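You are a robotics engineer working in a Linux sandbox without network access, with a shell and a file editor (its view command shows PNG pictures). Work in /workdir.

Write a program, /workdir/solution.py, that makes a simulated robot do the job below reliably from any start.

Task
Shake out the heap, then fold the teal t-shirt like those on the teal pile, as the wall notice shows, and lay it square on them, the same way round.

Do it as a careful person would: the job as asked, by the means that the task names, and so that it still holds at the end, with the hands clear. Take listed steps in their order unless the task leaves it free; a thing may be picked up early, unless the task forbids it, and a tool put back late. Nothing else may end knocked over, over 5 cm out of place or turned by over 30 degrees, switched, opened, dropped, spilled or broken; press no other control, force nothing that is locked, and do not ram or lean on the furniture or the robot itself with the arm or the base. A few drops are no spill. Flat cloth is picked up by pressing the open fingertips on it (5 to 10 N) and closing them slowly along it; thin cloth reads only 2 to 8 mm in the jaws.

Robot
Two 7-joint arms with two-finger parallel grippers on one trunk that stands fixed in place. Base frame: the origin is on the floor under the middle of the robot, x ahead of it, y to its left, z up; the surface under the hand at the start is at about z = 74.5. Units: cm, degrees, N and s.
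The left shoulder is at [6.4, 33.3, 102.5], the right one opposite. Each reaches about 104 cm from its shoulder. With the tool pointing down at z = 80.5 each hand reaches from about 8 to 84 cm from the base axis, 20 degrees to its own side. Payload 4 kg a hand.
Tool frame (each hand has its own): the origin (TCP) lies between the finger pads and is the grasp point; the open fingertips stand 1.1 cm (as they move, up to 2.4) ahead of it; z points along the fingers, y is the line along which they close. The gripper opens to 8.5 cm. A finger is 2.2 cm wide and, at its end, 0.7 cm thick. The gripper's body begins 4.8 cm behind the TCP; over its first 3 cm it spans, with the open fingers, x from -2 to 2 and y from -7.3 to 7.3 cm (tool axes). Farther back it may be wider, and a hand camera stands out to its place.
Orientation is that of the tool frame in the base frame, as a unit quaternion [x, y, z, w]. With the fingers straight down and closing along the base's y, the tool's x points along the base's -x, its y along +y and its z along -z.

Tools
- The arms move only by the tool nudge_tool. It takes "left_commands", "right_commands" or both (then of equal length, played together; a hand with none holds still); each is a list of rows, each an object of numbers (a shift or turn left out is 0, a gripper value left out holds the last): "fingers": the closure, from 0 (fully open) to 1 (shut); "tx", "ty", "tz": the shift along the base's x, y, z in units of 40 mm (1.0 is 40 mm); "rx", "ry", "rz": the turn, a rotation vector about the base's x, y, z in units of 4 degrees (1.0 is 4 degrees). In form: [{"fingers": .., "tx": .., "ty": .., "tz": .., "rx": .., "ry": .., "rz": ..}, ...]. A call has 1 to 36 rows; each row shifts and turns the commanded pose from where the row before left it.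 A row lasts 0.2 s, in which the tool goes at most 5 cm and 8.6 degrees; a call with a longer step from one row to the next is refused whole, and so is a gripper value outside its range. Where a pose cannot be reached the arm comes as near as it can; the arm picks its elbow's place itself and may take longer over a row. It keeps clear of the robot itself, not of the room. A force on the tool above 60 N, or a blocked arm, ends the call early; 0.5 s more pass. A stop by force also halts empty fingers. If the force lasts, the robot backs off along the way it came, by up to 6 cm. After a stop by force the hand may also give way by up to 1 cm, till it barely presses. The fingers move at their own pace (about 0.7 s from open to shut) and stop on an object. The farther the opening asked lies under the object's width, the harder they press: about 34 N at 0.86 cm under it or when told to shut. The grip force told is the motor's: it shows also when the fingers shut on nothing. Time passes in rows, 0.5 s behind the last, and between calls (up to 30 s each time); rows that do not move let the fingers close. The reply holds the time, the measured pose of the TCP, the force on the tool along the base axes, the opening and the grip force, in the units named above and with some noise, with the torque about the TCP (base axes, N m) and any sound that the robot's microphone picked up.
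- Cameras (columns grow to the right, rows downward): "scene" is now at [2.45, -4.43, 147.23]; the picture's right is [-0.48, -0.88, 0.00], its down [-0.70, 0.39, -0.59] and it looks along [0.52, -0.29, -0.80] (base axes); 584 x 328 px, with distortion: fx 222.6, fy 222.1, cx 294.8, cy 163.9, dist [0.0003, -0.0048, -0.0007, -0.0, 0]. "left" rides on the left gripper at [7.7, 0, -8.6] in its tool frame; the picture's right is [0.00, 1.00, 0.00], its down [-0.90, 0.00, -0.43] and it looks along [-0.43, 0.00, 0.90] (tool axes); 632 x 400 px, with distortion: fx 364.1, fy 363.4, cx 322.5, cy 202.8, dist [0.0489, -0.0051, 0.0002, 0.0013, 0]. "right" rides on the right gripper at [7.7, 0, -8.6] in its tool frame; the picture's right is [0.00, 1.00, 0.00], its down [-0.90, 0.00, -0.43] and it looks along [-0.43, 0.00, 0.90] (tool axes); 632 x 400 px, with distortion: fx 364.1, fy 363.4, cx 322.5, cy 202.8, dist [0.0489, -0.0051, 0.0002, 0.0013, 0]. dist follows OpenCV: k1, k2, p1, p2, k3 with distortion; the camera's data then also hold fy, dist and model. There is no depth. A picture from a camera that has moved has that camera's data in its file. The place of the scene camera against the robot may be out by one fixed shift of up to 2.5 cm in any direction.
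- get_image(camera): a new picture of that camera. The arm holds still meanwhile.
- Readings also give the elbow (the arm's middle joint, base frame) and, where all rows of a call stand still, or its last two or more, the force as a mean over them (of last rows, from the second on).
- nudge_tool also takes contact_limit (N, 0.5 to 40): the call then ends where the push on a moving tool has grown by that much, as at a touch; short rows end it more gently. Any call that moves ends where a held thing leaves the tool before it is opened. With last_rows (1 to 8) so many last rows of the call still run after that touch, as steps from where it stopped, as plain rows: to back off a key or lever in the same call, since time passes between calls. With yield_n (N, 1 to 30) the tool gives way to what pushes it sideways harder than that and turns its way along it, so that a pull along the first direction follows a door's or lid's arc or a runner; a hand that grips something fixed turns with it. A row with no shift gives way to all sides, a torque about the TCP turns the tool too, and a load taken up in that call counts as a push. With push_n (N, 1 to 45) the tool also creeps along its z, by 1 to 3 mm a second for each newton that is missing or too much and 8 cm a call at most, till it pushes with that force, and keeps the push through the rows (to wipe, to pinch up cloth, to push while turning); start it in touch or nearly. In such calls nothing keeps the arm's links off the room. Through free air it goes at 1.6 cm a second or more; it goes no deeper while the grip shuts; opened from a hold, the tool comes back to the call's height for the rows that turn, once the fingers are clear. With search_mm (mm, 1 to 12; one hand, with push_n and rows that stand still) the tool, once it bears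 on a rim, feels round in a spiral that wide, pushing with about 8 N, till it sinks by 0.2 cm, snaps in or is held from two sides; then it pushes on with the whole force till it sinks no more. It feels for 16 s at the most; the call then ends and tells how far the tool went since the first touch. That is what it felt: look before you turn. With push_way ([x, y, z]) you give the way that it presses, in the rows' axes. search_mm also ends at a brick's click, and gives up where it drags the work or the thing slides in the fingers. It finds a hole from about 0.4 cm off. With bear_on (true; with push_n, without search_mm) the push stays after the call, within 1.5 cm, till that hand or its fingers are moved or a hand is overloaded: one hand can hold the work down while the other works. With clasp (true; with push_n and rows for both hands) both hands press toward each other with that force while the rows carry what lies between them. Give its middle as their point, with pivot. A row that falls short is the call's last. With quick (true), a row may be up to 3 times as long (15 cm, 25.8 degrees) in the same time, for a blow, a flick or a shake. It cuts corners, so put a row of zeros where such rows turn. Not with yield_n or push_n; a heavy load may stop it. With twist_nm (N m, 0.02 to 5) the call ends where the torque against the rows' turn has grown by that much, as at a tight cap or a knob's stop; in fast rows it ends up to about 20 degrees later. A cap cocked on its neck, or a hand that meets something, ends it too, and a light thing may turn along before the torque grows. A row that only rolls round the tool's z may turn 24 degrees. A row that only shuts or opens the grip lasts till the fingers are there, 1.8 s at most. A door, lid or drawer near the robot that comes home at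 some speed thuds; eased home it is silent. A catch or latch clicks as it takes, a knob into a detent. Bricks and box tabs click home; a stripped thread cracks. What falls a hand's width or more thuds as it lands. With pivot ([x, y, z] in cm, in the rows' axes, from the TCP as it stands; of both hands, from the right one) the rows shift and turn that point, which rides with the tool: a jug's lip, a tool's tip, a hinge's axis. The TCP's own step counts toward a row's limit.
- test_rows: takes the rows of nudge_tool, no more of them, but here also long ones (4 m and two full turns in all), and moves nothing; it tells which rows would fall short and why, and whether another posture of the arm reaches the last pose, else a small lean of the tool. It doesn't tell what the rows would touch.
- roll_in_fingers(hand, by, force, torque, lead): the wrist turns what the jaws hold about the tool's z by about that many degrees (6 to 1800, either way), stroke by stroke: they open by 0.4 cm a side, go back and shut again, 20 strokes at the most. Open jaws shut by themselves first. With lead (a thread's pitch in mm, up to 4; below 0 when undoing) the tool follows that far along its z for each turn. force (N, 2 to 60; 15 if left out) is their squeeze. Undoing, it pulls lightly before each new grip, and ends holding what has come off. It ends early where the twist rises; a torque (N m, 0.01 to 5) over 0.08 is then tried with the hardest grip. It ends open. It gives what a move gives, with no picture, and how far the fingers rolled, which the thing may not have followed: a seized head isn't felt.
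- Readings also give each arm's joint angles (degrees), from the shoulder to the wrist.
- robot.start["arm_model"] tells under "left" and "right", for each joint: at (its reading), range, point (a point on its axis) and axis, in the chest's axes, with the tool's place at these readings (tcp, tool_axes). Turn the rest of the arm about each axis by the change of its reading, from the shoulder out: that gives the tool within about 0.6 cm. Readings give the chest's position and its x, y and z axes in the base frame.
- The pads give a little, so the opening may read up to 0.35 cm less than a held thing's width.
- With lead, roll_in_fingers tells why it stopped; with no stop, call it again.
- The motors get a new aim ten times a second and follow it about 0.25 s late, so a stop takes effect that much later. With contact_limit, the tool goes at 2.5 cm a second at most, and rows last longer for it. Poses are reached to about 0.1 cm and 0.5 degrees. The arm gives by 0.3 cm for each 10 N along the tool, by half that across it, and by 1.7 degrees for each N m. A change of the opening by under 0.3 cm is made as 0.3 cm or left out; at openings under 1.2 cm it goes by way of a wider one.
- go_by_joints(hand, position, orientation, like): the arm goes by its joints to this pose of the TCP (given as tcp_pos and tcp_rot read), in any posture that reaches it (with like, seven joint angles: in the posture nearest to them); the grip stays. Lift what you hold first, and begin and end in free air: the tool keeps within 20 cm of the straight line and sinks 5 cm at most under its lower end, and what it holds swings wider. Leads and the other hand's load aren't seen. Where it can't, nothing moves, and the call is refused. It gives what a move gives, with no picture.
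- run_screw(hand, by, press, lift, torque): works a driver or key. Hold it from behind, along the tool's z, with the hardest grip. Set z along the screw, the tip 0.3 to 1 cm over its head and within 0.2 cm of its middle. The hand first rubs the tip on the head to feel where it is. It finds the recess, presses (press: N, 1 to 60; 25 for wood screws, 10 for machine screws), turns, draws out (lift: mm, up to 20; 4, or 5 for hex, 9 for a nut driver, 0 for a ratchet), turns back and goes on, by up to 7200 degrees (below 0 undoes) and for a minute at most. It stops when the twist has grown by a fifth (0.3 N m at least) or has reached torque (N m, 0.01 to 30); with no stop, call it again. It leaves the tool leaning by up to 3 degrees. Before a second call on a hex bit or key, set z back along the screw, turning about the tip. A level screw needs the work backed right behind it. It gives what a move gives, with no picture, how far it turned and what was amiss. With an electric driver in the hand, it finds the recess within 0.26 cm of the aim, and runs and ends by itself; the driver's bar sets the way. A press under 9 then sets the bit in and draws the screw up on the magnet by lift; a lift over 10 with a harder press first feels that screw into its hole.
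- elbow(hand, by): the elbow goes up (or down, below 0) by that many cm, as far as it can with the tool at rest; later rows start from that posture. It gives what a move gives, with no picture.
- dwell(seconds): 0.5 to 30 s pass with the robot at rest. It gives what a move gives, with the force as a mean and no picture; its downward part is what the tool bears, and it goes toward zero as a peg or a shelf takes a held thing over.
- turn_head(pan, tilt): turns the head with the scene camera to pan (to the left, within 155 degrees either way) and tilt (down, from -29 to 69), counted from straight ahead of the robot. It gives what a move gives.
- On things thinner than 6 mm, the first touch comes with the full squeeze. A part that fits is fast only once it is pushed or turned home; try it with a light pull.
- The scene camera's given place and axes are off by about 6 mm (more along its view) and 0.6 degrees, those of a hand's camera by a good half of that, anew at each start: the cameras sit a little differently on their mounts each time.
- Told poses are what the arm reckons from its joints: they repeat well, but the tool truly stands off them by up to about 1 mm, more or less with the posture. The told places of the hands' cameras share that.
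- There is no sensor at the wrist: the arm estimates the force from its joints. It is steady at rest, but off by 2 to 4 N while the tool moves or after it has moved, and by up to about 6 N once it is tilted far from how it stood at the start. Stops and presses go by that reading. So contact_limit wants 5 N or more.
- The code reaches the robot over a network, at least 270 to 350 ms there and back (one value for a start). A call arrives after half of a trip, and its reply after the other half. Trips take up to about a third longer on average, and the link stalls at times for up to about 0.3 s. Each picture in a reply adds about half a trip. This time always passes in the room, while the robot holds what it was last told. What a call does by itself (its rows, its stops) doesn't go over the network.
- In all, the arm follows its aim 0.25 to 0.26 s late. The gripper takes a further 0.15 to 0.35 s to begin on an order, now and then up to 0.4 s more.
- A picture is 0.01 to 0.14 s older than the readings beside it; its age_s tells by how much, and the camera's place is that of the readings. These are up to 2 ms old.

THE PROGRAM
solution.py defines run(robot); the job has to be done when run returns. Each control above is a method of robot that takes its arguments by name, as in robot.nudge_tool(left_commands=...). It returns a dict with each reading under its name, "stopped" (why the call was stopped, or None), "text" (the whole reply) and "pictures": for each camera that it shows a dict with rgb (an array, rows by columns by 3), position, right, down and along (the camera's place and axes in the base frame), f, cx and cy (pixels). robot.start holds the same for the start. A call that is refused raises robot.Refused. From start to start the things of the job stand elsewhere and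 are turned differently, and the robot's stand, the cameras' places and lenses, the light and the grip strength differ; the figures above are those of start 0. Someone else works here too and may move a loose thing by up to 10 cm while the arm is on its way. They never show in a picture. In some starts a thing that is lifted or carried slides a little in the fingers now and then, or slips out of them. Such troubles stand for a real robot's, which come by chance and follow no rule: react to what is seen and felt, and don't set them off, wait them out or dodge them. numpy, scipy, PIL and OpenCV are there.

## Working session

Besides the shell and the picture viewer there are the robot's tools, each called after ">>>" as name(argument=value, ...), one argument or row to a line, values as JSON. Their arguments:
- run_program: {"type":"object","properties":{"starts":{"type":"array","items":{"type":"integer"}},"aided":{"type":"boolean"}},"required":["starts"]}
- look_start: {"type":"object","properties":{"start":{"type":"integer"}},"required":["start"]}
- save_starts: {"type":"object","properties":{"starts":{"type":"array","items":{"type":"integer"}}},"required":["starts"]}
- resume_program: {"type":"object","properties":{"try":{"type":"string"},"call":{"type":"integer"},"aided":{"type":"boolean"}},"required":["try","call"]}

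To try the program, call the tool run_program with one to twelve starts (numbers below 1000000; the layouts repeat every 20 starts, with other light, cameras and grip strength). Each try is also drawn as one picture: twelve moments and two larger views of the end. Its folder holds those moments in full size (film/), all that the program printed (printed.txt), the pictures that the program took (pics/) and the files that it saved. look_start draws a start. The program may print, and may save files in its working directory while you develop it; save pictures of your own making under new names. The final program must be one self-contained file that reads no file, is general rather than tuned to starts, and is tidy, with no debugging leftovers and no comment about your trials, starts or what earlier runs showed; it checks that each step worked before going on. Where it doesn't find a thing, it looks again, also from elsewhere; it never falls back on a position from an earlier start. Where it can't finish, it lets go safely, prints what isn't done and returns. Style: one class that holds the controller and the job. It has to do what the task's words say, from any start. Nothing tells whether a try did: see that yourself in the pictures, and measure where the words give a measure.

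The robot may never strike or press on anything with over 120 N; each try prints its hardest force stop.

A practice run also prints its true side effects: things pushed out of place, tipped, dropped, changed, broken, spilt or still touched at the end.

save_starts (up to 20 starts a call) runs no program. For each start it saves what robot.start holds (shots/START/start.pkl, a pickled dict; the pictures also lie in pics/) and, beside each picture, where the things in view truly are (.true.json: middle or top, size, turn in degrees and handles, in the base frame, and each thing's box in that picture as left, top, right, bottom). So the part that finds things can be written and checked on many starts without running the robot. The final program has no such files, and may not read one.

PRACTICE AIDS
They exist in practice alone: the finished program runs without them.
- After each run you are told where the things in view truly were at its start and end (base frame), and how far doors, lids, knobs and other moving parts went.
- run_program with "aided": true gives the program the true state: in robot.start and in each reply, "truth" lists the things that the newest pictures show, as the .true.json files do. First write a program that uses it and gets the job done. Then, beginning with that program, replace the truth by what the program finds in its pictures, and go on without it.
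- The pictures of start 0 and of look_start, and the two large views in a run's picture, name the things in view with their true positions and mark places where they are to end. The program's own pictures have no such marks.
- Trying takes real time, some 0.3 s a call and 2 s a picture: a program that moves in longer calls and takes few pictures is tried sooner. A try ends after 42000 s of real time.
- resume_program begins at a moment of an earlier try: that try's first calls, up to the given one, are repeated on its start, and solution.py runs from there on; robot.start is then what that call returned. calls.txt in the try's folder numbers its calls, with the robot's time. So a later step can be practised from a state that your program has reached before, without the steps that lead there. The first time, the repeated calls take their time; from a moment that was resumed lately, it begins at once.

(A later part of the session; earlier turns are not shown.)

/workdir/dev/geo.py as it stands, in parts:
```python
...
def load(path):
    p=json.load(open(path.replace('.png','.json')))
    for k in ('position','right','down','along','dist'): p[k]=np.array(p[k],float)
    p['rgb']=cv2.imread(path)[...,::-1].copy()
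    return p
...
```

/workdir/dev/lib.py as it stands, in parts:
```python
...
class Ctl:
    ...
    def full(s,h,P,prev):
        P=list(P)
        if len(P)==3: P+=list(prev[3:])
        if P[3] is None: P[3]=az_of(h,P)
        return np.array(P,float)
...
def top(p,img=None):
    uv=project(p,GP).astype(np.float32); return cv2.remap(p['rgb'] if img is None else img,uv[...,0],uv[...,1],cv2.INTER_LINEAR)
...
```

View /workdir/dev/o.png

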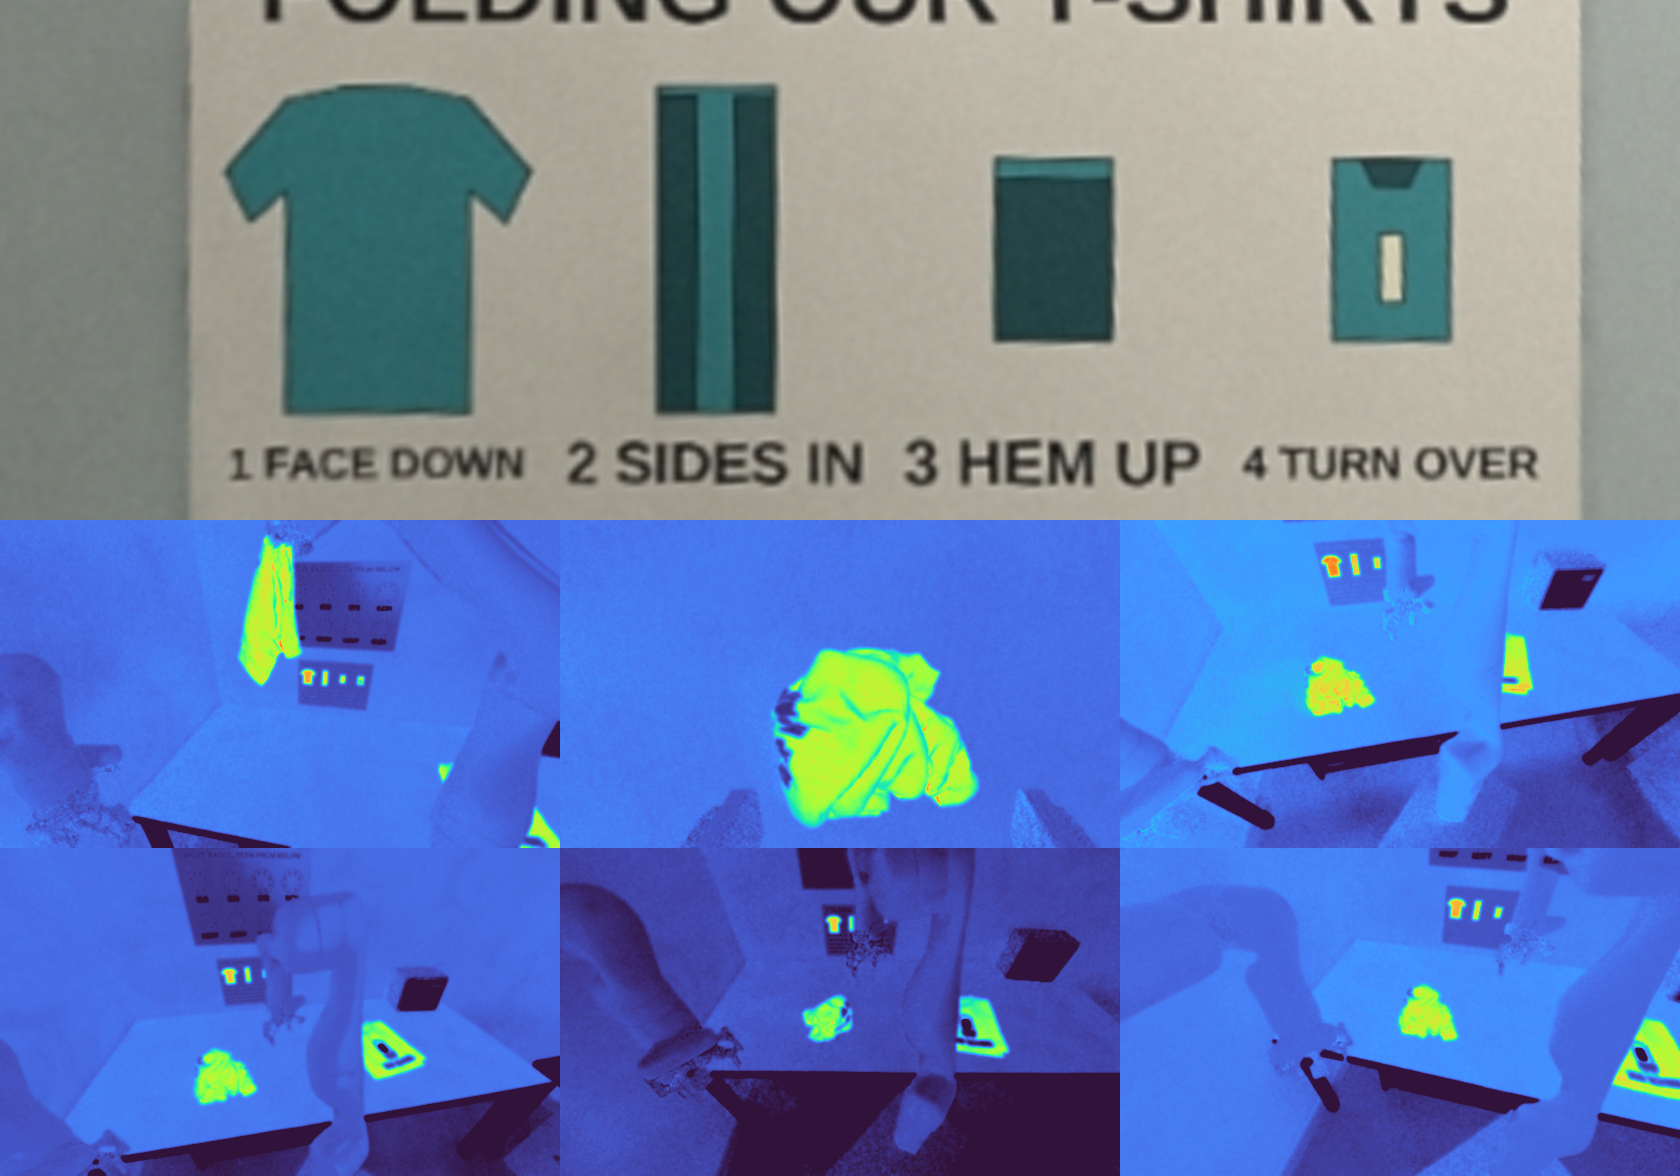

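```bash
cd /workdir; python3 - <<'E'
import cv2,glob,numpy as np
rows=[]
for s,names in ((8,['006_right','015_scene','021_scene','023_right']),(11,['006_right','013_scene','019_scene','021_right'])):
    ims=[]
    for n in names:
        a=cv2.imread(f'runs/005_start{s}/pics/{n}.png')
        a=cv2.resize(a,(474,300),interpolation=cv2.INTER_AREA) if 'right' in n else cv2.resize(a[:200,130:446],(474,300),interpolation=cv2.INTER_CUBIC)
        ims.append(a)
    rows.append(np.hstack(ims))
ims=[]
for s in (8,11,2,4):
    f=sorted(glob.glob(f'runs/005_start{s}/film/*.png'))[-1]; a=cv2.imread(f); print(a.shape); h,w=a.shape[:2]
    ims.append(cv2.resize(a[:int(h*.61),int(w*.22):int(w*.76)],(474,300),interpolation=cv2.INTER_CUBIC))
rows.append(np.hstack(ims))
cv2.imwrite('dev/o.png',np.vstack(rows))
E
```

```text
(400, 640, 3)
(400, 640, 3)
(400, 640, 3)
(400, 640, 3)
```

View /workdir/dev/o.png

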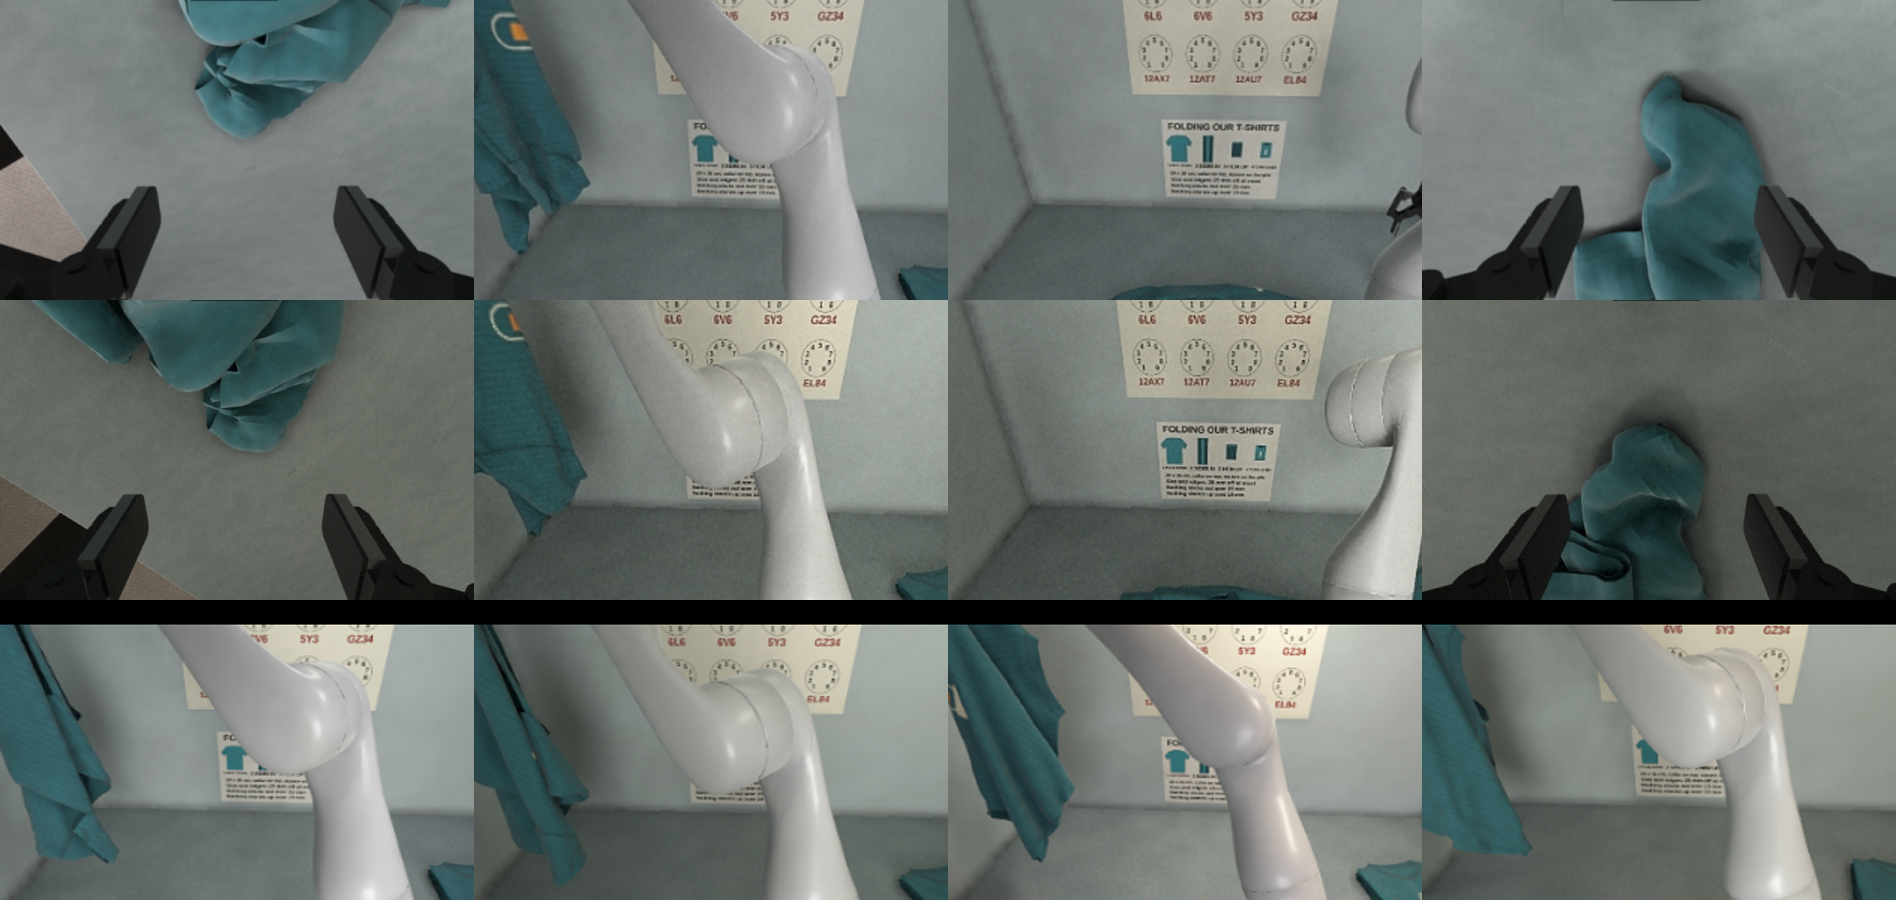

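```bash
cd /workdir; python3 - <<'E'
import sys; sys.path.insert(0,'dev')
from lib import *
ims=[]
for s,n in ((8,'021'),(11,'019'),(3,'021')):
    p=load(f'runs/005_start{s}/pics/{n}_scene.png'); a=top(p)[75:220,100:380,::-1]; ims.append(cv2.resize(a,(600,310),interpolation=cv2.INTER_CUBIC))
r=[np.hstack(ims)]; ims=[]
import glob
for s in (8,11,2,4,0,3):
    f=sorted(glob.glob(f'runs/005_start{s}/film/*.png'))[-1] if s not in(0,3) else sorted(glob.glob(f'runs/005_start{s}/pics/01*scene.png'))[0]
    a=cv2.imread(f); a=a[20:300,40:240] if s not in (0,3) else a[0:255,36:218]; ims.append(cv2.resize(a,(300,420),interpolation=cv2.INTER_CUBIC))
r.append(np.hstack(ims))
cv2.imwrite('dev/o.png',np.vstack(r))
E
```

```text
(no output)
```

View /workdir/dev/o.png

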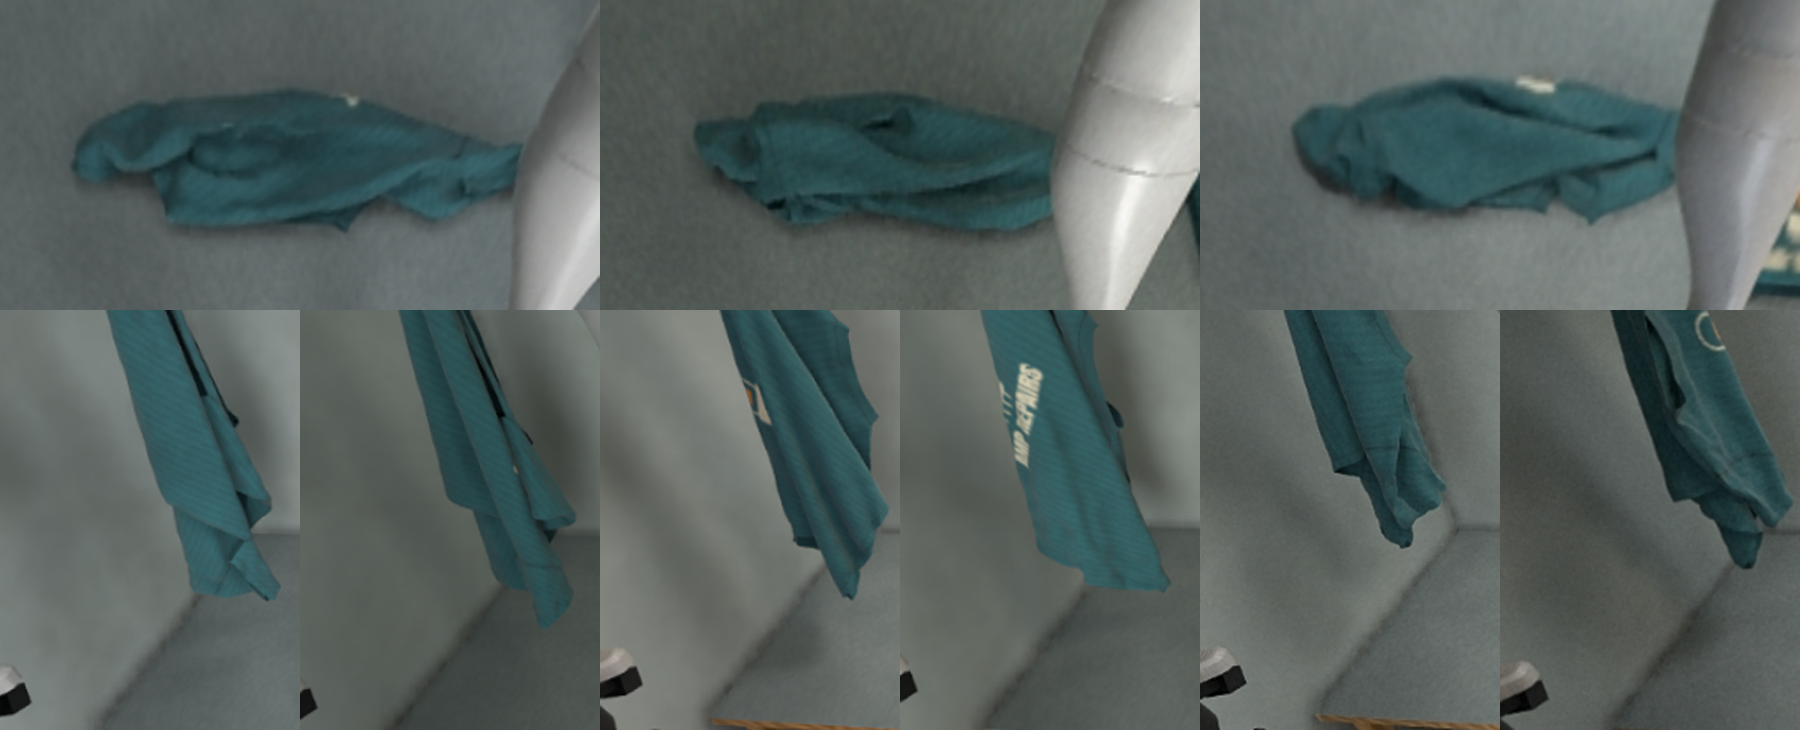

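```bash
cd /workdir; cat > dev/jit.py <<'E'
"""Tiny tracing JIT: straight-line 16-lane float kernels over numpy arrays (AVX-512)."""
import ctypes, mmap, struct, numpy as np
def evex(mm,pp,op,reg,vv,rm=None,mem=None,k=0,z=0,imm=None):
    R=reg>>3&1; R2=reg>>4&1; V2=vv>>4&1
    if mem is None: B=rm>>3&1; X=rm>>4&1; tail=bytes([0xC0|(reg&7)<<3|rm&7])
    else:
        base,idx,sc,disp,vs=mem; B=base>>3&1
        if idx is None: X=0; sib=4<<3|base&7
        else: X=idx>>3&1; sib=sc<<6|(idx&7)<<3|base&7
        if vs: V2=idx>>4&1
        tail=bytes([0x80|(reg&7)<<3|4,sib])+struct.pack('<i',disp)
    return bytes([0x62,(R^1)<<7|(X^1)<<6|(B^1)<<5|(R2^1)<<4|mm,(~vv&15)<<3|4|pp,z<<7|2<<5|(V2^1)<<3|k,op])+tail+(bytes([imm]) if imm is not None else b'')
BIN={'add':(1,0,0x58),'mul':(1,0,0x59),'sub':(1,0,0x5C),'min':(1,0,0x5D),'div':(1,0,0x5E),'max':(1,0,0x5F),'and':(1,0,0x54),'andn':(1,0,0x55),'or':(1,0,0x56),'imul':(2,1,0x40),'iadd':(1,1,0xFE),'shr':(2,1,0x45)}
UN={'sqrt':(1,0,0x51),'rsqrt':(2,1,0x4E),'rcp':(2,1,0x4C)}
CUR=None
class V:
    def __init__(s,op,args=(),data=None):
        s.op=op; s.args=[a if isinstance(a,V) else const(a) for a in args]; s.data=data
        if op!='bc': CUR.ops.append(s)
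    __add__=__radd__=lambda s,o:V('add',(s,o)); __mul__=__rmul__=lambda s,o:V('mul',(s,o))
    __sub__=lambda s,o:V('sub',(s,o)); __rsub__=lambda s,o:V('sub',(o,s)); __neg__=lambda s:V('sub',(0,s))
    __truediv__=lambda s,o:V('div',(s,o)); __rtruediv__=lambda s,o:V('div',(o,s))
    __lt__=lambda s,o:V('cmp',(s,o),1); __gt__=lambda s,o:V('cmp',(o,s),1)
    __and__=lambda s,o:V('and',(s,o)); __or__=lambda s,o:V('or',(s,o))
def addr(a): CUR.keep.append(a); return a.ctypes.data
def const(x): return V('bc',data=addr(np.array([x],np.float32)))
def iconst(x): return V('bc',data=addr(np.array([x&0xffffffff],np.uint32)))
def par(a,i): return V('bc',data=addr(a)+4*i)
def ld(a): return V('ld',data=addr(a)) if a.ndim==1 else [ld(r) for r in a]
def old(a): return V('old',data=addr(a)) if a.ndim==1 else [old(r) for r in a]
def st(a,v): V('st',(v,),addr(a)) if a.ndim==1 else [st(r,x) for r,x in zip(a,v)]
def gat(a,i): return V('gat',(i,),addr(a)) if a.ndim==1 else [gat(r,i) for r in a]
def sca(a,i,v,m=None): V('sca',(i,v)+(() if m is None else (m,)),addr(a)) if a.ndim==1 else [sca(r,i,x,m) for r,x in zip(a,v)]
def emit(m,arrs,vals): V('emit',[m]+list(vals),[addr(a) for a in arrs])
def f1(op): return lambda a:V(op,(a,))
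def f2(op): return lambda a,b:V(op,(a,b))
sqrt,rsqrt,rcp=f1('sqrt'),f1('rsqrt'),f1('rcp'); vmin,vmax,andn,imul,iadd,shr,ieq=map(f2,('min','max','andn','imul','iadd','shr','ieq'))
def sel(m,a,b): return (m&a)|andn(m,b)
def vabs(a): return a&iconst(0x7fffffff)
def clamp(a,l,h): return vmin(vmax(a,l),h)
def dot(a,b): return a[0]*b[0]+a[1]*b[1]+a[2]*b[2]
def sub(a,b): return [x-y for x,y in zip(a,b)]
def add(a,b): return [x+y for x,y in zip(a,b)]
def scl(a,s): return [x*s for x in a]
class Kernel:
    def __init__(s,fn,lo=None,hi=None,cap=1<<30):
        global CUR; CUR=s; s.ops=[]; s.keep=[]; fn()
        sp=np.zeros(16*600,np.uint32); sp[1]=0x9FC0; uses={}
        for i,o in enumerate(s.ops):
            for a in o.args: uses.setdefault(id(a),[]).append(i)
        reg={}; held={}; slot={}; free=list(range(31)); c=bytearray()
        rax=lambda p:b'\x48\xB8'+struct.pack('<Q',p)
        def get(lock):
            if free: return free.pop()
            r=max((r for r in held if r not in lock),key=lambda r:uses[id(held[r])][0]); v=held.pop(r); del reg[id(v)]
            if v.op!='bc' and id(v) not in slot:
                slot[id(v)]=64*(len(slot)+1); assert len(slot)<598; c.extend(evex(1,0,0x11,r,0,mem=(8,None,0,slot[id(v)],0)))
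            return r
        for i,o in enumerate(s.ops):
            A=[]
            for a in o.args:
                if id(a) not in reg:
                    r=get(A+[reg[id(b)] for b in o.args if id(b) in reg]); reg[id(a)]=r; held[r]=a
                    c+=rax(a.data)+evex(2,1,0x18,r,0,mem=(0,None,0,0,0)) if a.op=='bc' else evex(1,0,0x10,r,0,mem=(8,None,0,slot[id(a)],0))
                A.append(reg[id(a)])
            d=None if o.op in('st','sca','emit') else get(A); ones=b'\xC5\xFC\x46\xC8'
            if o.op in BIN: c+=evex(*BIN[o.op],d,A[0],A[1])
            elif o.op in UN: c+=evex(*UN[o.op],d,0,A[0])
            elif o.op=='cmp': c+=evex(1,0,0xC2,1,A[0],A[1],imm=o.data)+evex(2,2,0x38,d,0,1)
            elif o.op=='ieq': c+=evex(1,1,0x76,1,A[0],A[1])+evex(2,2,0x38,d,0,1)
            elif o.op=='ld': c+=rax(o.data)+evex(1,0,0x10,d,0,mem=(0,1,0,0,0))
            elif o.op=='old': c+=rax(o.data)+evex(2,1,0x18,d,0,mem=(0,10,0,0,0))
            elif o.op=='st': c+=rax(o.data)+evex(1,0,0x11,A[0],0,mem=(0,1,0,0,0))
            elif o.op=='gat': c+=rax(o.data)+ones+evex(1,0,0x57,d,d,d)+evex(2,1,0x92,d,0,mem=(0,A[0],2,0,1),k=1)
            elif o.op=='sca': c+=rax(o.data)+(ones if len(A)==2 else evex(2,2,0x39,1,0,A[2]))+evex(2,1,0xA2,A[1],0,mem=(0,A[0],2,0,1),k=1)
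            elif o.op=='emit':
                c+=evex(2,2,0x39,1,0,A[0])
                for p,r in zip(o.data,A[1:]): c+=evex(2,1,0x8A,r,0,31,k=1,z=1)+rax(p)+evex(1,0,0x11,31,0,mem=(0,9,0,0,0))
                c+=b'\xC5\xF8\x93\xC1\xF3\x0F\xB8\xC0\x4D\x8D\x0C\x81'+rax(4*cap)+b'\x49\x39\xC1\x4C\x0F\x47\xC8'
            else: raise ValueError(o.op)
            for a in o.args:
                u=uses[id(a)]; u.pop(0)
                if not u: r=reg.pop(id(a)); del held[r]; free.append(r)
            if d is not None:
                if id(o) in uses: reg[id(o)]=d; held[d]=o
                else: free.append(d)
        jb=lambda n:b'\x0F\x82'+struct.pack('<i',-n-6)
        c+=b'\x48\x83\xC1\x40\x48\x39\xF1'; c+=jb(len(c))
        if lo is None: c=b'\x31\xC9\x48\x89\xFE'+c
        else:
            c=rax(addr(lo))+b'\x42\x8B\x0C\x10'+rax(addr(hi))+b'\x42\x8B\x34\x10'+c+b'\x49\x83\xC2\x04\x49\x39\xFA'; c+=jb(len(c))
        c=b'\x49\xB8'+struct.pack('<Q',addr(sp))+b'\x41\x0F\xAE\x18\x41\x0F\xAE\x50\x04\x45\x31\xC9\x45\x31\xD2\x48\xC1\xE7\x02'+c+b'\x41\x0F\xAE\x10\x4C\x89\xC8\x48\xC1\xE8\x02\xC5\xF8\x77\xC3'
        s.m=mmap.mmap(-1,len(c)+64,prot=7); s.m.write(bytes(c)); s.ops=None
        s.f=ctypes.CFUNCTYPE(ctypes.c_long,ctypes.c_long)(ctypes.addressof(ctypes.c_char.from_buffer(s.m)))
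if __name__=='__main__':
    a=np.random.rand(3,64).astype('f4'); i=np.random.permutation(64).astype('i4'); o=np.zeros((3,96),'f4')
    def f():
        x=ld(a); y=gat(a,ld(i)); L=[x[0]*float(k) for k in range(50)]; t=sum(L[::-1])
        st(o[0],sel(x[0]<.5,sqrt(dot(x,y)),t)); sca(o[1],ld(i),x[1]); emit(x[2]>.5,[o[2]],[x[2]])
    k=Kernel(f); n=k.f(64)
    print(np.allclose(o[0,:64],np.where(a[0]<.5,np.sqrt((a*a[:,i]).sum(0)),a[0]*1225)),np.allclose(o[1,i],a[1]),np.allclose(o[2,:n],a[2][a[2]>.5]))
E
python3 dev/jit.py
cat > dev/cloth.py <<'E'
"""My own rough two-layer t-shirt simulator (table frame, z from the table top)."""
import numpy as np, scipy.sparse as sp, cv2
from scipy.spatial import Delaunay, cKDTree
from jit import *
F=np.float32; I=np.int32
HALF=dict(hem=(22.5,0),pit=(22.5,44),cuff=(29.5,38.5),tip=(35.5,48.5),sh=(22,61.5),neck=(8.5,65.5))
def seg(a,b,h):
    n=max(1,round(np.hypot(*np.subtract(b,a))/h)); return list(np.linspace(a,b,n+1)[:-1])
def mesh(h,H=HALF):
    P=[];T=[];side=[];ids={}
    for f in (0,1):
        drop=(1.8,8.0)[f]; a=np.linspace(0,np.pi/2,200); arc=np.c_[H['neck'][0]*np.cos(a),H['neck'][1]-drop*np.sin(a)]
        s=np.r_[0,np.cumsum(np.hypot(*np.diff(arc,axis=0).T))]; t=np.linspace(0,s[-1],round(s[-1]/h)+1); arc=np.c_[np.interp(t,s,arc[:,0]),np.interp(t,s,arc[:,1])]; arc[-1,0]=0
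        O=[];S=[]
        for a,b,sewn in (((0,0),H['hem'],0),(H['hem'],H['pit'],1),(H['pit'],H['cuff'],1),(H['cuff'],H['tip'],0),(H['tip'],H['sh'],1),(H['sh'],H['neck'],1)):
            q=seg(a,b,h); O+=q; S+=[sewn or (k==0 and a!=(0,0)) for k in range(len(q))]
        O+=list(arc); S+=[1]+[0]*(len(arc)-1); O=np.array(O); O=np.r_[O,O[-2:0:-1]*[-1,1]]; S=S+S[-2:0:-1]
        gx,gy=np.meshgrid(np.arange(-40,40)*h,np.arange(0,90)*h*.866); gx=gx+(np.arange(90)%2)[:,None]*h/2
        G=np.c_[gx.ravel(),gy.ravel()]+f*np.array([.5*h,.29*h])+np.random.default_rng(f).normal(0,.04*h,(gx.size,2)); c=O.astype(F)
        G=np.array([g for g in G if abs(g[0])<40 and g[1]<70 and cv2.pointPolygonTest(c,(float(g[0]),float(g[1])),True)>.55*h])
        Q=np.r_[O,G]
        for it in range(4):
            t=Delaunay(Q).simplices; t=t[[cv2.pointPolygonTest(c,tuple(map(float,m)),True)>.05 for m in Q[t].mean(1)]]
            if it<3:
                acc=np.zeros_like(Q); np.add.at(acc,t.ravel(),np.repeat(Q[t].mean(1),3,0)); n=np.bincount(t.ravel(),minlength=len(Q)); Q[len(O):]=(acc/np.maximum(n,1)[:,None])[len(O):]
        m=[]
        for k,q in enumerate(Q):
            key=tuple(q.round(3)) if k<len(O) and S[k] else (f,k)+(0,)
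            if key not in ids: ids[key]=len(P); P.append([*q,0 if len(key)==2 else 2*f-1])
            m.append(ids[key])
        t=np.array(m)[t]; T.append(t if f else t[:,::-1]); side+=[f]*len(t)
    return np.array(P),np.vstack(T),np.array(side)
def batches(C,dummy,rng):
    todo=list(rng.permutation(len(C))); out=[]
    while todo:
        used=set(); b=[]; k=0
        while len(b)<16 and k<min(len(todo),200):
            if used.isdisjoint(C[todo[k]]): used.update(C[todo[k]]); b.append(todo.pop(k))
            else: k+=1
        out+=b+[-1]*(16-len(b))
    return np.array(out)
class Cloth:
    def __init__(s,h=1.9,Lb=1.3,mu_t=.5,mu_c=.4,th=.2,dt=6e-4,drag=1.0,H=HALF):
        rng=np.random.default_rng(0); s.h=h; s.dt=dt; s.th=th; s.H=H
        s.M,s.T,s.side=mesh(h,H); M,T=s.M,s.T; s.n=n=len(M); s.N=N=(n+4+15)//16*16
        s.x,s.xp,s.v,s.f,s.nrm=(np.zeros((3,N),F) for _ in range(5)); s.w=np.zeros(N,F); s.w[:n]=1
        s.x[:,n:]=np.array([[0],[80],[400]])+np.arange(N-n)*3
        em={}
        for k,t in enumerate(T):
            for a in range(3): em.setdefault(tuple(sorted((t[a],t[(a+1)%3]))),[]).append((t[(a+2)%3],s.side[k]))
        s.E=E=np.array(list(em)); Hg=np.array([[*e,o[0][0],o[1][0]] for e,o in em.items() if len(o)==2 and o[0][1]==o[1][1]])
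        A=sp.coo_matrix((np.ones(2*len(E)),(E.ravel(),E[:,::-1].ravel())),(n,n)).tocsr(); s.avg=(sp.diags(1/np.asarray(A.sum(1)).ravel())@A).astype(F)
        P=M[:,:2]; L=np.linalg.norm(P[E[:,0]]-P[E[:,1]],axis=1); s.L=L
        cr=lambda a,b:a[:,0]*b[:,1]-a[:,1]*b[:,0]
        area=np.abs(cr(P[T[:,1]]-P[T[:,0]],P[T[:,2]]-P[T[:,0]])).sum()/2/n
        e=P[Hg[:,1]]-P[Hg[:,0]]; le=np.linalg.norm(e,axis=1); W=np.zeros((len(Hg),4)); hs=0
        for k in (2,3):
            d=P[Hg[:,k]]-P[Hg[:,0]]; hk=np.abs(cr(e,d))/le; t=(d*e).sum(1)/le**2; W[:,k]=1/hk; W[:,0]-=(1-t)/hk; W[:,1]-=t/hk; hs=hs+hk
        Kb=981*Lb**3/area*le/(hs/2)
        o=batches(E,n,rng); ei=np.where(o[:,None]<0,[n,n+1],E[o]).T.astype(I).copy(); eL=np.where(o<0,3,L[o]).astype(F); s.ne=len(o)
        o=batches(Hg,n,rng); hi=np.where(o[:,None]<0,n+np.arange(4),Hg[o]).T.astype(I).copy(); hW=np.where(o[:,None]<0,0,W[o]).T.astype(F).copy(); hK=Kb[o].astype(F); s.nh=len(o)
        x,xp,v,f,w=s.x,s.xp,s.v,s.f,s.w; s.p=p=np.zeros(16,F); s.pi=pi=np.zeros(4,I); s.set_pile(66,76,0)
        def integrate():
            X=ld(x); U=ld(v); Nn=ld(s.nrm); Fo=ld(f); Wv=ld(w); vn=dot(U,Nn); k=vn*(vabs(vn)*(.03*drag)+1.0*drag); st(xp,X)
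            a=[Fo[j]-Nn[j]*k-U[j]*(.5*drag) for j in range(3)]; a[2]=a[2]-981
            st(x,[X[j]+(U[j]+a[j]*Wv*dt)*dt for j in range(3)])
        def stretch():
            a,b=ld(ei); A,B=gat(x,a),gat(x,b); wa,wb=gat(w,a),gat(w,b); d=sub(B,A); l=sqrt(dot(d,d)+1e-8); C=l-ld(eL)
            C=sel(C<0,C*.02,C*.7)/(l*(wa+wb+1e-6)); sca(x,a,add(A,scl(d,C*wa))); sca(x,b,sub(B,scl(d,C*wb)))
        def bend():
            ii=ld(hi); Wk=ld(hW); C=None; X0=gat(x,ii[0])
            for k in (1,2,3): t=scl(sub(gat(x,ii[k]),X0),Wk[k]); C=t if C is None else add(C,t)
            C=scl(C,ld(hK)*(vmin(dot(C,C),4)*.2+1))
            for k in range(4): sca(f,ii[k],sub(gat(f,ii[k]),scl(C,Wk[k])))
        def world():
            X=ld(x); Xp=ld(xp); Wv=ld(w)
            def push(X,dist,nv,mu):
                pen=vmax(th/2-dist,0)*Wv; X=add(X,scl(nv,pen)); d=sub(X,Xp); t=sub(d,scl(nv,dot(d,nv)))
                return sub(X,scl(t,vmin(pen*mu*rsqrt(dot(t,t)+1e-16),1)))
            c,sn=par(p,4),par(p,5); a=X[0]-par(p,2); b=X[1]-par(p,3); lx=a*c+b*sn; ly=b*c-a*sn
            dx=lx-clamp(lx,-13.1,13.1); dy=ly-clamp(ly,-17.4,17.4); q=[dx*c-dy*sn,dx*sn+dy*c,vmax(X[2]-2.7,0)+1e-5]; l=sqrt(dot(q,q))
            X=push(X,l-1.2,scl(q,1/l),mu_c*1.2)
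            q=[X[0]*0,vmin(X[1]-46,0),X[2]-clamp(X[2],-2.5,-1)+1e-6]; l=sqrt(dot(q,q)); X=push(X,l-1,scl(q,1/l),mu_t)
            X=[vmax(X[0],-68),vmin(X[1],121.5),vmax(X[2],-74.4)]; st(x,X); st(v,scl(sub(X,Xp),1/dt))
        s.kint,s.kstr,s.kbend,s.kworld=(Kernel(k) for k in (integrate,stretch,bend,world))
        s.lists=[]; CAP=600000; AC=80000; s.iota=np.arange(AC,dtype=I); s.perm=np.zeros(AC,I); HB=19
        s.Tt=T.T.astype(I).copy(); s.Et=E.T.astype(I).copy(); s.cand=cand=np.zeros((2,CAP+32),I); act=np.zeros((2,AC+32),I); s.act=act
        s.stamp=0
        for kind in 'te':
            nb=len(T) if kind=='t' else len(E); na=n if kind=='t' else nb
            B=np.zeros((7,nb+32),F); B[:3,nb:]=1e5; Bi=np.zeros(nb+32,I); A=np.zeros((7,na),F); Ai=np.zeros(na,I); lo=np.zeros(na,I); hi_=np.zeros(na,I)
            ci=np.zeros((4,AC),I); cw=np.zeros((4,AC),F); cm=np.zeros((4,AC),F); cn=np.zeros((3,AC),F); cr0=np.zeros((3,AC),F); cth=np.zeros(AC,F); ck=np.zeros(AC,I); cs=np.zeros(AC,I)
            hk=np.zeros(1<<HB,I); hv=np.zeros((6,1<<HB),F)
            def broad():
                a=old(A); b=ld(B); d=sub(a[:3],b[:3]); u=sub(a[3:6],b[3:6]); u2=dot(u,u)+1e-6; r=a[6]+b[6]+u2*rsqrt(u2)*par(p,0)
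                emit(dot(d,d)<r*r,cand,[old(Ai),ld(Bi)])
            def geom(a,b):
                if kind=='t':
                    ii=[a]+gat(s.Tt,b); X=[gat(x,i) for i in ii]; e1=sub(X[2],X[1]); e2=sub(X[3],X[1]); q=sub(X[0],X[1])
                    a11,a12,a22,b1,b2=dot(e1,e1)+1e-6,dot(e1,e2),dot(e2,e2)+1e-6,dot(q,e1),dot(q,e2); det=1/(a11*a22-a12*a12+1e-7)
                    s_=(b1*a22-b2*a12)*det; t_=(b2*a11-b1*a12)*det; inner=(s_>0)&(t_>0)&(s_+t_<1)
                    s1=clamp(b1/a11,0,1); t2=clamp(b2/a22,0,1); t3=clamp((b2-b1+a11-a12)/(a11+a22-2*a12),0,1); s3=1-t3
                    d1=s1*(s1*a11-2*b1); d2=t2*(t2*a22-2*b2); d3=s3*(s3*a11+2*t3*a12-2*b1)+t3*(t3*a22-2*b2)
                    m=d1<d2; sb=m&s1; tb=andn(m,t2); m=d3<vmin(d1,d2); s_=sel(inner,s_,sel(m,s3,sb)); t_=sel(inner,t_,sel(m,t3,tb))
                    Wk=[const(1),s_+t_-1,-s_,-t_]; r=sub(q,add(scl(e1,s_),scl(e2,t_))); bad=ieq(a,ii[1])|ieq(a,ii[2])|ieq(a,ii[3])
                else:
                    ii=gat(s.Et,a)+gat(s.Et,b); X=[gat(x,i) for i in ii]; e1=sub(X[1],X[0]); e2=sub(X[3],X[2]); q=sub(X[0],X[2])
                    a11,a12,a22,b1,b2=dot(e1,e1)+1e-6,dot(e1,e2),dot(e2,e2)+1e-6,dot(q,e1),dot(q,e2)
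                    s_=clamp((a12*b2-b1*a22)/(a11*a22-a12*a12+1e-5),0,1); t_=clamp((a12*s_+b2)/a22,0,1); s_=clamp((a12*t_-b1)/a11,0,1)
                    inner=(s_>0)&(s_<1)&(t_>0)&(t_<1); Wk=[1-s_,s_,t_-1,-t_]; r=sub(add(q,scl(e1,s_)),scl(e2,t_))
                    bad=ieq(ii[0],ii[2])|ieq(ii[0],ii[3])|ieq(ii[1],ii[2])|ieq(ii[1],ii[3])
                return ii,Wk,r,inner,bad,s_,t_
            def mix(arr,ii,Wk):
                X0=gat(arr,ii[0]); r=None
                for k in (1,2,3): t=scl(sub(gat(arr,ii[k]),X0),Wk[k]); r=t if r is None else add(r,t)
                return r
            def narrow():
                a,b=ld(cand); ii,Wk,r,inner,bad,s_,t_=geom(a,b); l=sqrt(dot(r,r)+1e-12); u=mix(v,ii,Wk)
                ok=l+vmin(dot(u,r)/l,0)*par(p,0)*1.3<th+.05
                if kind=='e': ok=ok&(inner|(l<th*.6))
                else: ok=ok&(inner|(l<th*1.6))
                emit(andn(bad,ok),act,[a,b])
            def setup():
                a,b=gat(act,ld(s.perm)); ii,Wk,r,inner,bad,s_,t_=geom(a,b); l=sqrt(dot(r,r)+1e-12); nv=scl(r,1/l)
                key=iadd(imul(a,iconst(16384)),b) if kind=='t' else iadd(imul(iadd(a,b),iconst(16411)),imul(a,b))
                sl=shr(imul(key,iconst(2654435761)),iconst(32-HB)); seen=ieq(gat(hk,sl),iadd(key,par(pi,0))); o=gat(hv,sl)
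                sg=1 if kind=='t' else sel(a<b,const(1),const(-1))
                if kind=='e': sg=sel(iadd(a,iconst(1<<29))<iadd(b,iconst(1<<29)),const(1),const(-1)); o=scl(o,sg)
                flip=seen&inner&(dot(nv,o[:3])<-.5); sgn=sel(flip,const(-1),const(1)); nv=scl(nv,sgn)
                st(ci,ii); st(cw,Wk); m=[Wk[k]*gat(w,ii[k]) for k in range(4)]; den=1/(m[0]*Wk[0]+m[1]*Wk[1]+m[2]*Wk[2]+m[3]*Wk[3]+.05)
                st(cm,scl(m,den)); st(cn,nv); st(cr0,[r[j]-(seen&o[3+j]) for j in range(3)]); st(cth,vmin(l*sgn+.05,th)); st(ck,key); st(cs,sl); st(sgs,sg if kind=='e' else const(1))
            sgs=np.zeros(AC,F)
            def solve():
                ii=ld(ci); Wk=ld(cw); X=[gat(x,i) for i in ii]; r=None
                for k in (1,2,3): t=scl(sub(X[k],X[0]),Wk[k]); r=t if r is None else add(r,t)
                nv=ld(cn); lam=vmax(ld(cth)-dot(r,nv),0); d=sub(r,ld(cr0)); t=sub(d,scl(nv,dot(d,nv)))
                dl=sub(scl(nv,lam),scl(t,vmin(lam*mu_c*rsqrt(dot(t,t)+1e-16),1))); st(cr0,add(r,dl)); m=ld(cm); on=lam>0
                for k in range(4): sca(x,ii[k],add(X[k],scl(dl,m[k])),on)
            def save():
                r=mix(x,ld(ci),ld(cw)); sl=ld(cs); sca(hk,sl,iadd(ld(ck),par(pi,1))); sca(hv,sl,scl(ld(cn)+sub(r,ld(cr0)),ld(sgs)))
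            s.lists.append(dict(kind=kind,A=A,Ai=Ai,B=B,Bi=Bi,lo=lo,hi=hi_,nb=nb,n=0,broad=Kernel(broad,lo,hi_,CAP),narrow=Kernel(narrow,cap=AC-32),setup=Kernel(setup),solve=Kernel(solve),save=Kernel(save)))
        s.t=0; s.still=0
        s.VT=sp.coo_matrix((np.ones(T.size,F),(T.ravel(),np.repeat(np.arange(len(T)),3))),(n,len(T))).tocsr(); s.count=0
    def set_pile(s,u,v,deg): s.pile=(u,v,deg); s.p[2:6]=u,v,np.cos(np.radians(deg)),np.sin(np.radians(deg))
    @property
    def X(s): return s.x[:,:s.n].T
    def flat(s,u,v,deg,face_up=False):
        a=np.radians(deg-90); sg=1 if face_up else -1; px=s.M[:,0]*sg; py=s.M[:,1]-32
        s.x[:,:s.n]=u+px*np.cos(a)-py*np.sin(a),v+px*np.sin(a)+py*np.cos(a),s.th*1.1+sg*s.M[:,2]*s.th*.55; s.v[:]=0; s.still=0
    def near(s,px,py): return int(np.argmin(np.hypot(s.M[:,0]-px,s.M[:,1]-py)))
    def contacts(s,T):
        s.p[0]=T; s.stamp+=1; s.pi[:2]=(s.stamp-1)*7%1000003,s.stamp*7%1000003; n=s.n
        xv=np.concatenate([s.x[:,:n],s.v[:,:n]]); ax=int(np.argmax(xv[:3].std(1))); vm=min(1.,2*T*float(np.abs(xv[3+ax]-xv[3+ax].mean()).max()))
        for L in s.lists:
            if L['kind']=='t':
                q=[xv.take(i,1) for i in s.Tt]; c=(q[0]+q[1]+q[2])*F(1/3); r=np.sqrt(np.max([((k[:3]-c[:3])**2).sum(0) for k in q],0))
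                if s.count%4==0:
                    a,b=q[1][:3]-q[0][:3],q[2][:3]-q[0][:3]; nn=s.VT@np.stack([a[1]*b[2]-a[2]*b[1],a[2]*b[0]-a[0]*b[2],a[0]*b[1]-a[1]*b[0]],1); s.nrm[:,:n]=(nn/(np.linalg.norm(nn,axis=1)[:,None]+.3)).T
            else:
                q=[xv.take(i,1) for i in s.Et]; c=(q[0]+q[1])*F(.5); r=np.sqrt(((q[0][:3]-c[:3])**2).sum(0))
            o=np.argsort(c[ax]); nb=L['nb']; B=L['B']; B[:6,:nb]=c.take(o,1); B[6,:nb]=r[o]; L['Bi'][:nb]=o; key=B[ax,:nb]; R=s.h*.75
            if L['kind']=='t':
                o=np.argsort(xv[ax]); L['A'][:6]=xv.take(o,1); L['A'][6]=s.th*.6; L['Ai'][:]=o; k=L['A'][ax]
                L['lo'][:]=4*np.searchsorted(key,k-R-vm); L['hi'][:]=4*np.searchsorted(key,k+R+vm)
            else:
                L['A'][:]=B[:,:nb]; L['A'][6]+=s.th*.2; L['Ai'][:]=o; L['lo'][:]=4*(s.iota[:nb]+1); L['hi'][:]=4*np.searchsorted(key,key+1.2*s.h+vm)
            m=L['broad'].f(len(L['Ai'])); L['m']=m; s.cand[:,m:m+16]=0 if L['kind']=='e' else [[s.T[0,0]],[0]]
            m=L['narrow'].f(m) if m else 0; nbt=(m+15)//16; L['n']=16*nbt
            if m:
                s.perm[:16*nbt]=np.minimum(s.iota[:nbt,None]+s.iota[:16]*nbt,m-1).ravel(); L['setup'].f(16*nbt)
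    def plan(s):
        vm=float(np.sqrt(((s.v[:,:s.n]**2).sum(0)).max())); s.vmax=vm
        return int(np.clip(.6/(vm+1)/s.dt/4,1,4))*4
    def step(s,k):
        s.contacts(k*s.dt); s.count+=1; sol=[(L['solve'].f,L['n']) for L in s.lists if L['n']]; N=s.N
        for i in range(k):
            if i%4==0: s.f[:]=0; s.kbend.f(s.nh)
            s.kint.f(N); s.kstr.f(s.ne)
            for f,m in sol: f(m)
            s.kworld.f(N)
        for L in s.lists:
            if L['n']: L['save'].f(L['n'])
        V=s.v[:,:s.n]; V+=((s.avg@V.T).T-V)*(s.w[:s.n]*F(25*k*s.dt)); s.t+=k*s.dt
    def run(s,T):
        t=s.t+T
        while s.t<t: s.step(s.plan())
E
cat > dev/render.py <<'E'
import numpy as np, cv2
def raster(uv,z,T,W,H):
    """returns triangle id, barycentrics, depth per pixel"""
    P=uv[T].astype(np.float32); Zt=z[T]; ok=(Zt.min(1)>1.0)
    lo=np.maximum(np.ceil(P.min(1)),0).astype(int); hi=np.minimum(np.floor(P.max(1)),[W-1,H-1]).astype(int); sz=hi-lo+1
    e1=P[:,1]-P[:,0]; e2=P[:,2]-P[:,0]; det=e1[:,0]*e2[:,1]-e1[:,1]*e2[:,0]
    ids=np.nonzero(ok&(sz>0).all(1)&(np.abs(det)>1e-6))[0]; D=np.zeros(W*H,np.float32); tid=np.full(W*H,-1); B=np.zeros((W*H,2),np.float32)
    cnt=sz[ids].prod(1); cs=np.cumsum(cnt)
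    for part in np.split(ids,np.searchsorted(cs,np.arange(1,cs[-1]//1500000+1)*1500000) if len(ids) else []):
        if not len(part): continue
        c=sz[part].prod(1); t=np.repeat(part,c); k=np.arange(c.sum())-np.repeat(np.cumsum(c)-c,c); y,x=np.divmod(k,sz[t,0]); x+=lo[t,0]; y+=lo[t,1]
        dx=(x-P[t,0,0]).astype(np.float32); dy=(y-P[t,0,1]).astype(np.float32); a=(dx*e2[t,1]-dy*e2[t,0])/det[t]; b=(dy*e1[t,0]-dx*e1[t,1])/det[t]
        m=(a>=0)&(b>=0)&(a+b<=1); t,a,b,px=t[m],a[m],b[m],(y*W+x)[m]
        iz=((1-a-b)/Zt[t,0]+a/Zt[t,1]+b/Zt[t,2]).astype(np.float32); np.maximum.at(D,px,iz); m=D[px]==iz
        tid[px[m]]=t[m]; B[px[m],0]=a[m]; B[px[m],1]=b[m]
    return tid,B,np.where(D>0,1/np.maximum(D,1e-9),1e4)
def print_colour(x,y):
    """colour of the shirt's front at pattern x,y"""
    c=np.tile(np.array([50,104,108],np.float32),(len(x),1)); d=65.5-y; ax=np.abs(x)
    c[((ax<2.6)&(d>16.5)&(d<26)&~((ax<1.9)&(d>17.3)&(d<25.6)))|((ax<2.8)&(d>26)&(d<29.5))|((ax<8)&(d>31)&(d<34.5)&(np.sin(x*4.5)>-.6))]=(205,202,178)
    c[(ax<1.1)&(d>19.8)&(d<25)]=(210,130,55); return c
def cloth_pixels(cl,X,tid,B,view):
    T=cl.T; fn=np.cross(X[T[:,1]]-X[T[:,0]],X[T[:,2]]-X[T[:,0]]); fn/=np.linalg.norm(fn,axis=1)[:,None]+1e-9
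    vn=np.zeros((2,len(X),3)); np.add.at(vn,(np.repeat(cl.side,3),T.ravel()),np.repeat(fn,3,0))
    w=np.c_[1-B.sum(1),B]; n=(vn[cl.side[tid][:,None],T[tid]]*w[...,None]).sum(1); n/=np.linalg.norm(n,axis=1)[:,None]+1e-9
    out=(fn[tid]*view).sum(1)<0; n*=np.where(out,1,-1)[:,None]; m=(cl.M[T[tid],:2]*w[...,None]).sum(1)
    c=print_colour(np.where(out&(cl.side[tid]==1),m[:,0],99),m[:,1])
    return c*(.62+.42*np.clip(n@np.array([.25,-.35,.9]),-.3,1))[:,None]
def ao(img,D,sc):
    d=np.minimum(D,300).astype(np.float32); o=np.clip((d-cv2.GaussianBlur(np.minimum(d,cv2.erode(d,np.ones((9,9)))+4),(0,0),sc)).clip(0,2)*.28,0,.4)
    return img*(1-o*(d<cv2.erode(d,np.ones((9,9)))+8))[...,None]
def view(cl,X=None,box=(-70,90,35,123),s=3.,el=90):
    """debug view, orthographic from above (el=90) or obliquely from the robot's side"""
    X=np.array(cl.X if X is None else X,float); W,H=int((box[1]-box[0])*s),int((box[3]-box[2])*s); e=np.radians(el)
    pr=lambda X:np.c_[(X[:,0]-box[0])*s,(box[3]-(box[2]+(X[:,1]-box[2])*np.sin(e)+X[:,2]*np.cos(e)))*s]
    tid,B,D=raster(pr(X),250-X[:,2]*np.sin(e)+X[:,1]*np.cos(e),cl.T,W,H); img=np.full((H*W,3),150,np.float32); m=tid>=0
    img=img.reshape(H,W,3); u,v,a=cl.pile; a=np.radians(a); c=np.array([[-14.3,-18.6],[14.3,-18.6],[14.3,18.6],[-14.3,18.6]])@np.array([[np.cos(a),np.sin(a)],[-np.sin(a),np.cos(a)]])+[u,v]
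    cv2.fillPoly(img,[pr(np.c_[c,np.full(4,3.9)]).round().astype(np.int32)],(190,120,120)); cv2.polylines(img,[pr(np.array([[-66,45,0],[126,45,0],[126,121,0],[-66,121,0.]])).astype(np.int32)],True,(90,60,30))
    img=img.reshape(-1,3); img[m]=cloth_pixels(cl,X,tid[m],B[m],np.array([0,np.cos(e),-np.sin(e)]))*1.35
    return ao(img.reshape(H,W,3),np.where(m,D,250).reshape(H,W),2).clip(0,255).astype(np.uint8)[...,::-1].copy()
def sheet(ims,cols,path='/workdir/dev/o.png'):
    ims=list(ims)+[ims[0]*0]*(-len(ims)%cols); cv2.imwrite(path,np.vstack([np.hstack(ims[i:i+cols]) for i in range(0,len(ims),cols)]))
E
cat > dev/t1.py <<'E'
from cloth import *; from render import *; import time
t=time.time(); c=Cloth(); print(c.n,len(c.T),time.time()-t); c.flat(0,80,0); ims=[]
def snap(el=90): ims.append(view(c,box=(-60,50,35,135),s=3.4,el=el)); print(round(c.t,1),round(time.time()-t,1),[(L['m'],L['n']) for L in c.lists],round(c.vmax,2),c.X[:,2].max(), (np.linalg.norm(c.X[c.E[:,0]]-c.X[c.E[:,1]],axis=1)/c.L).max())
t=time.time(); c.run(.5); snap()
def grab(px,py):
    c.w[:c.n]=1; i=np.nonzero(np.linalg.norm(c.X-c.X[c.near(px,py)],axis=1)<2.5)[0]; c.w[i]=0; return i
def move(i,p,T):
    c.v[:,i]=((np.array(p)-c.X[i].mean(0))/T)[:,None]; c.run(T); c.v[:,i]=0
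i=grab(0,30); move(i,(0,80,60),2); c.run(1); snap(10); move(i,(0,80,12),2); c.w[:c.n]=1; c.run(1.5); snap()
i=grab(35,48); move(i,(-35,75,90),3); c.run(2); snap(10); move(i,(42,75,4),5); c.run(.5); snap()
i=grab(22,0); move(i,(-35,75,90),3); c.run(2); snap(10); move(i,(42,75,4),5); c.run(.5); snap()
i=grab(35,48); move(i,(-35,75,90),3); c.run(2); snap(10)
sheet(ims,4)
E
cd dev; export OMP_NUM_THREADS=1; python3 t1.py
```

```text
True True True
2015 3938 0.12137770652770996
0.5 0.3 [(19080, 1984), (66562, 5408)] 0.02 0.42816558 1.0013069212436687
3.5 2.0 [(21027, 1200), (104472, 1648)] 5.78 60.35475 1.1270984511156221
7.0 4.3 [(28874, 1952), (162536, 2544)] 16.87 9.369694 1.0287811033878458
12.1 7.4 [(21416, 928), (105949, 1408)] 28.87 93.28179 1.1413365692243924
17.6 10.9 [(33690, 2384), (178228, 3984)] 26.28 7.559009 1.1835560393008575
22.6 15.1 [(24636, 1088), (124491, 1872)] 75.82 92.79665 1.1485412037654121
28.1 19.0 [(34434, 2400), (174847, 3744)] 33.13 8.496996 1.1682582808421775
33.1 23.9 [(33524, 1984), (167931, 3392)] 34.21 95.87355 1.169848265649712
```

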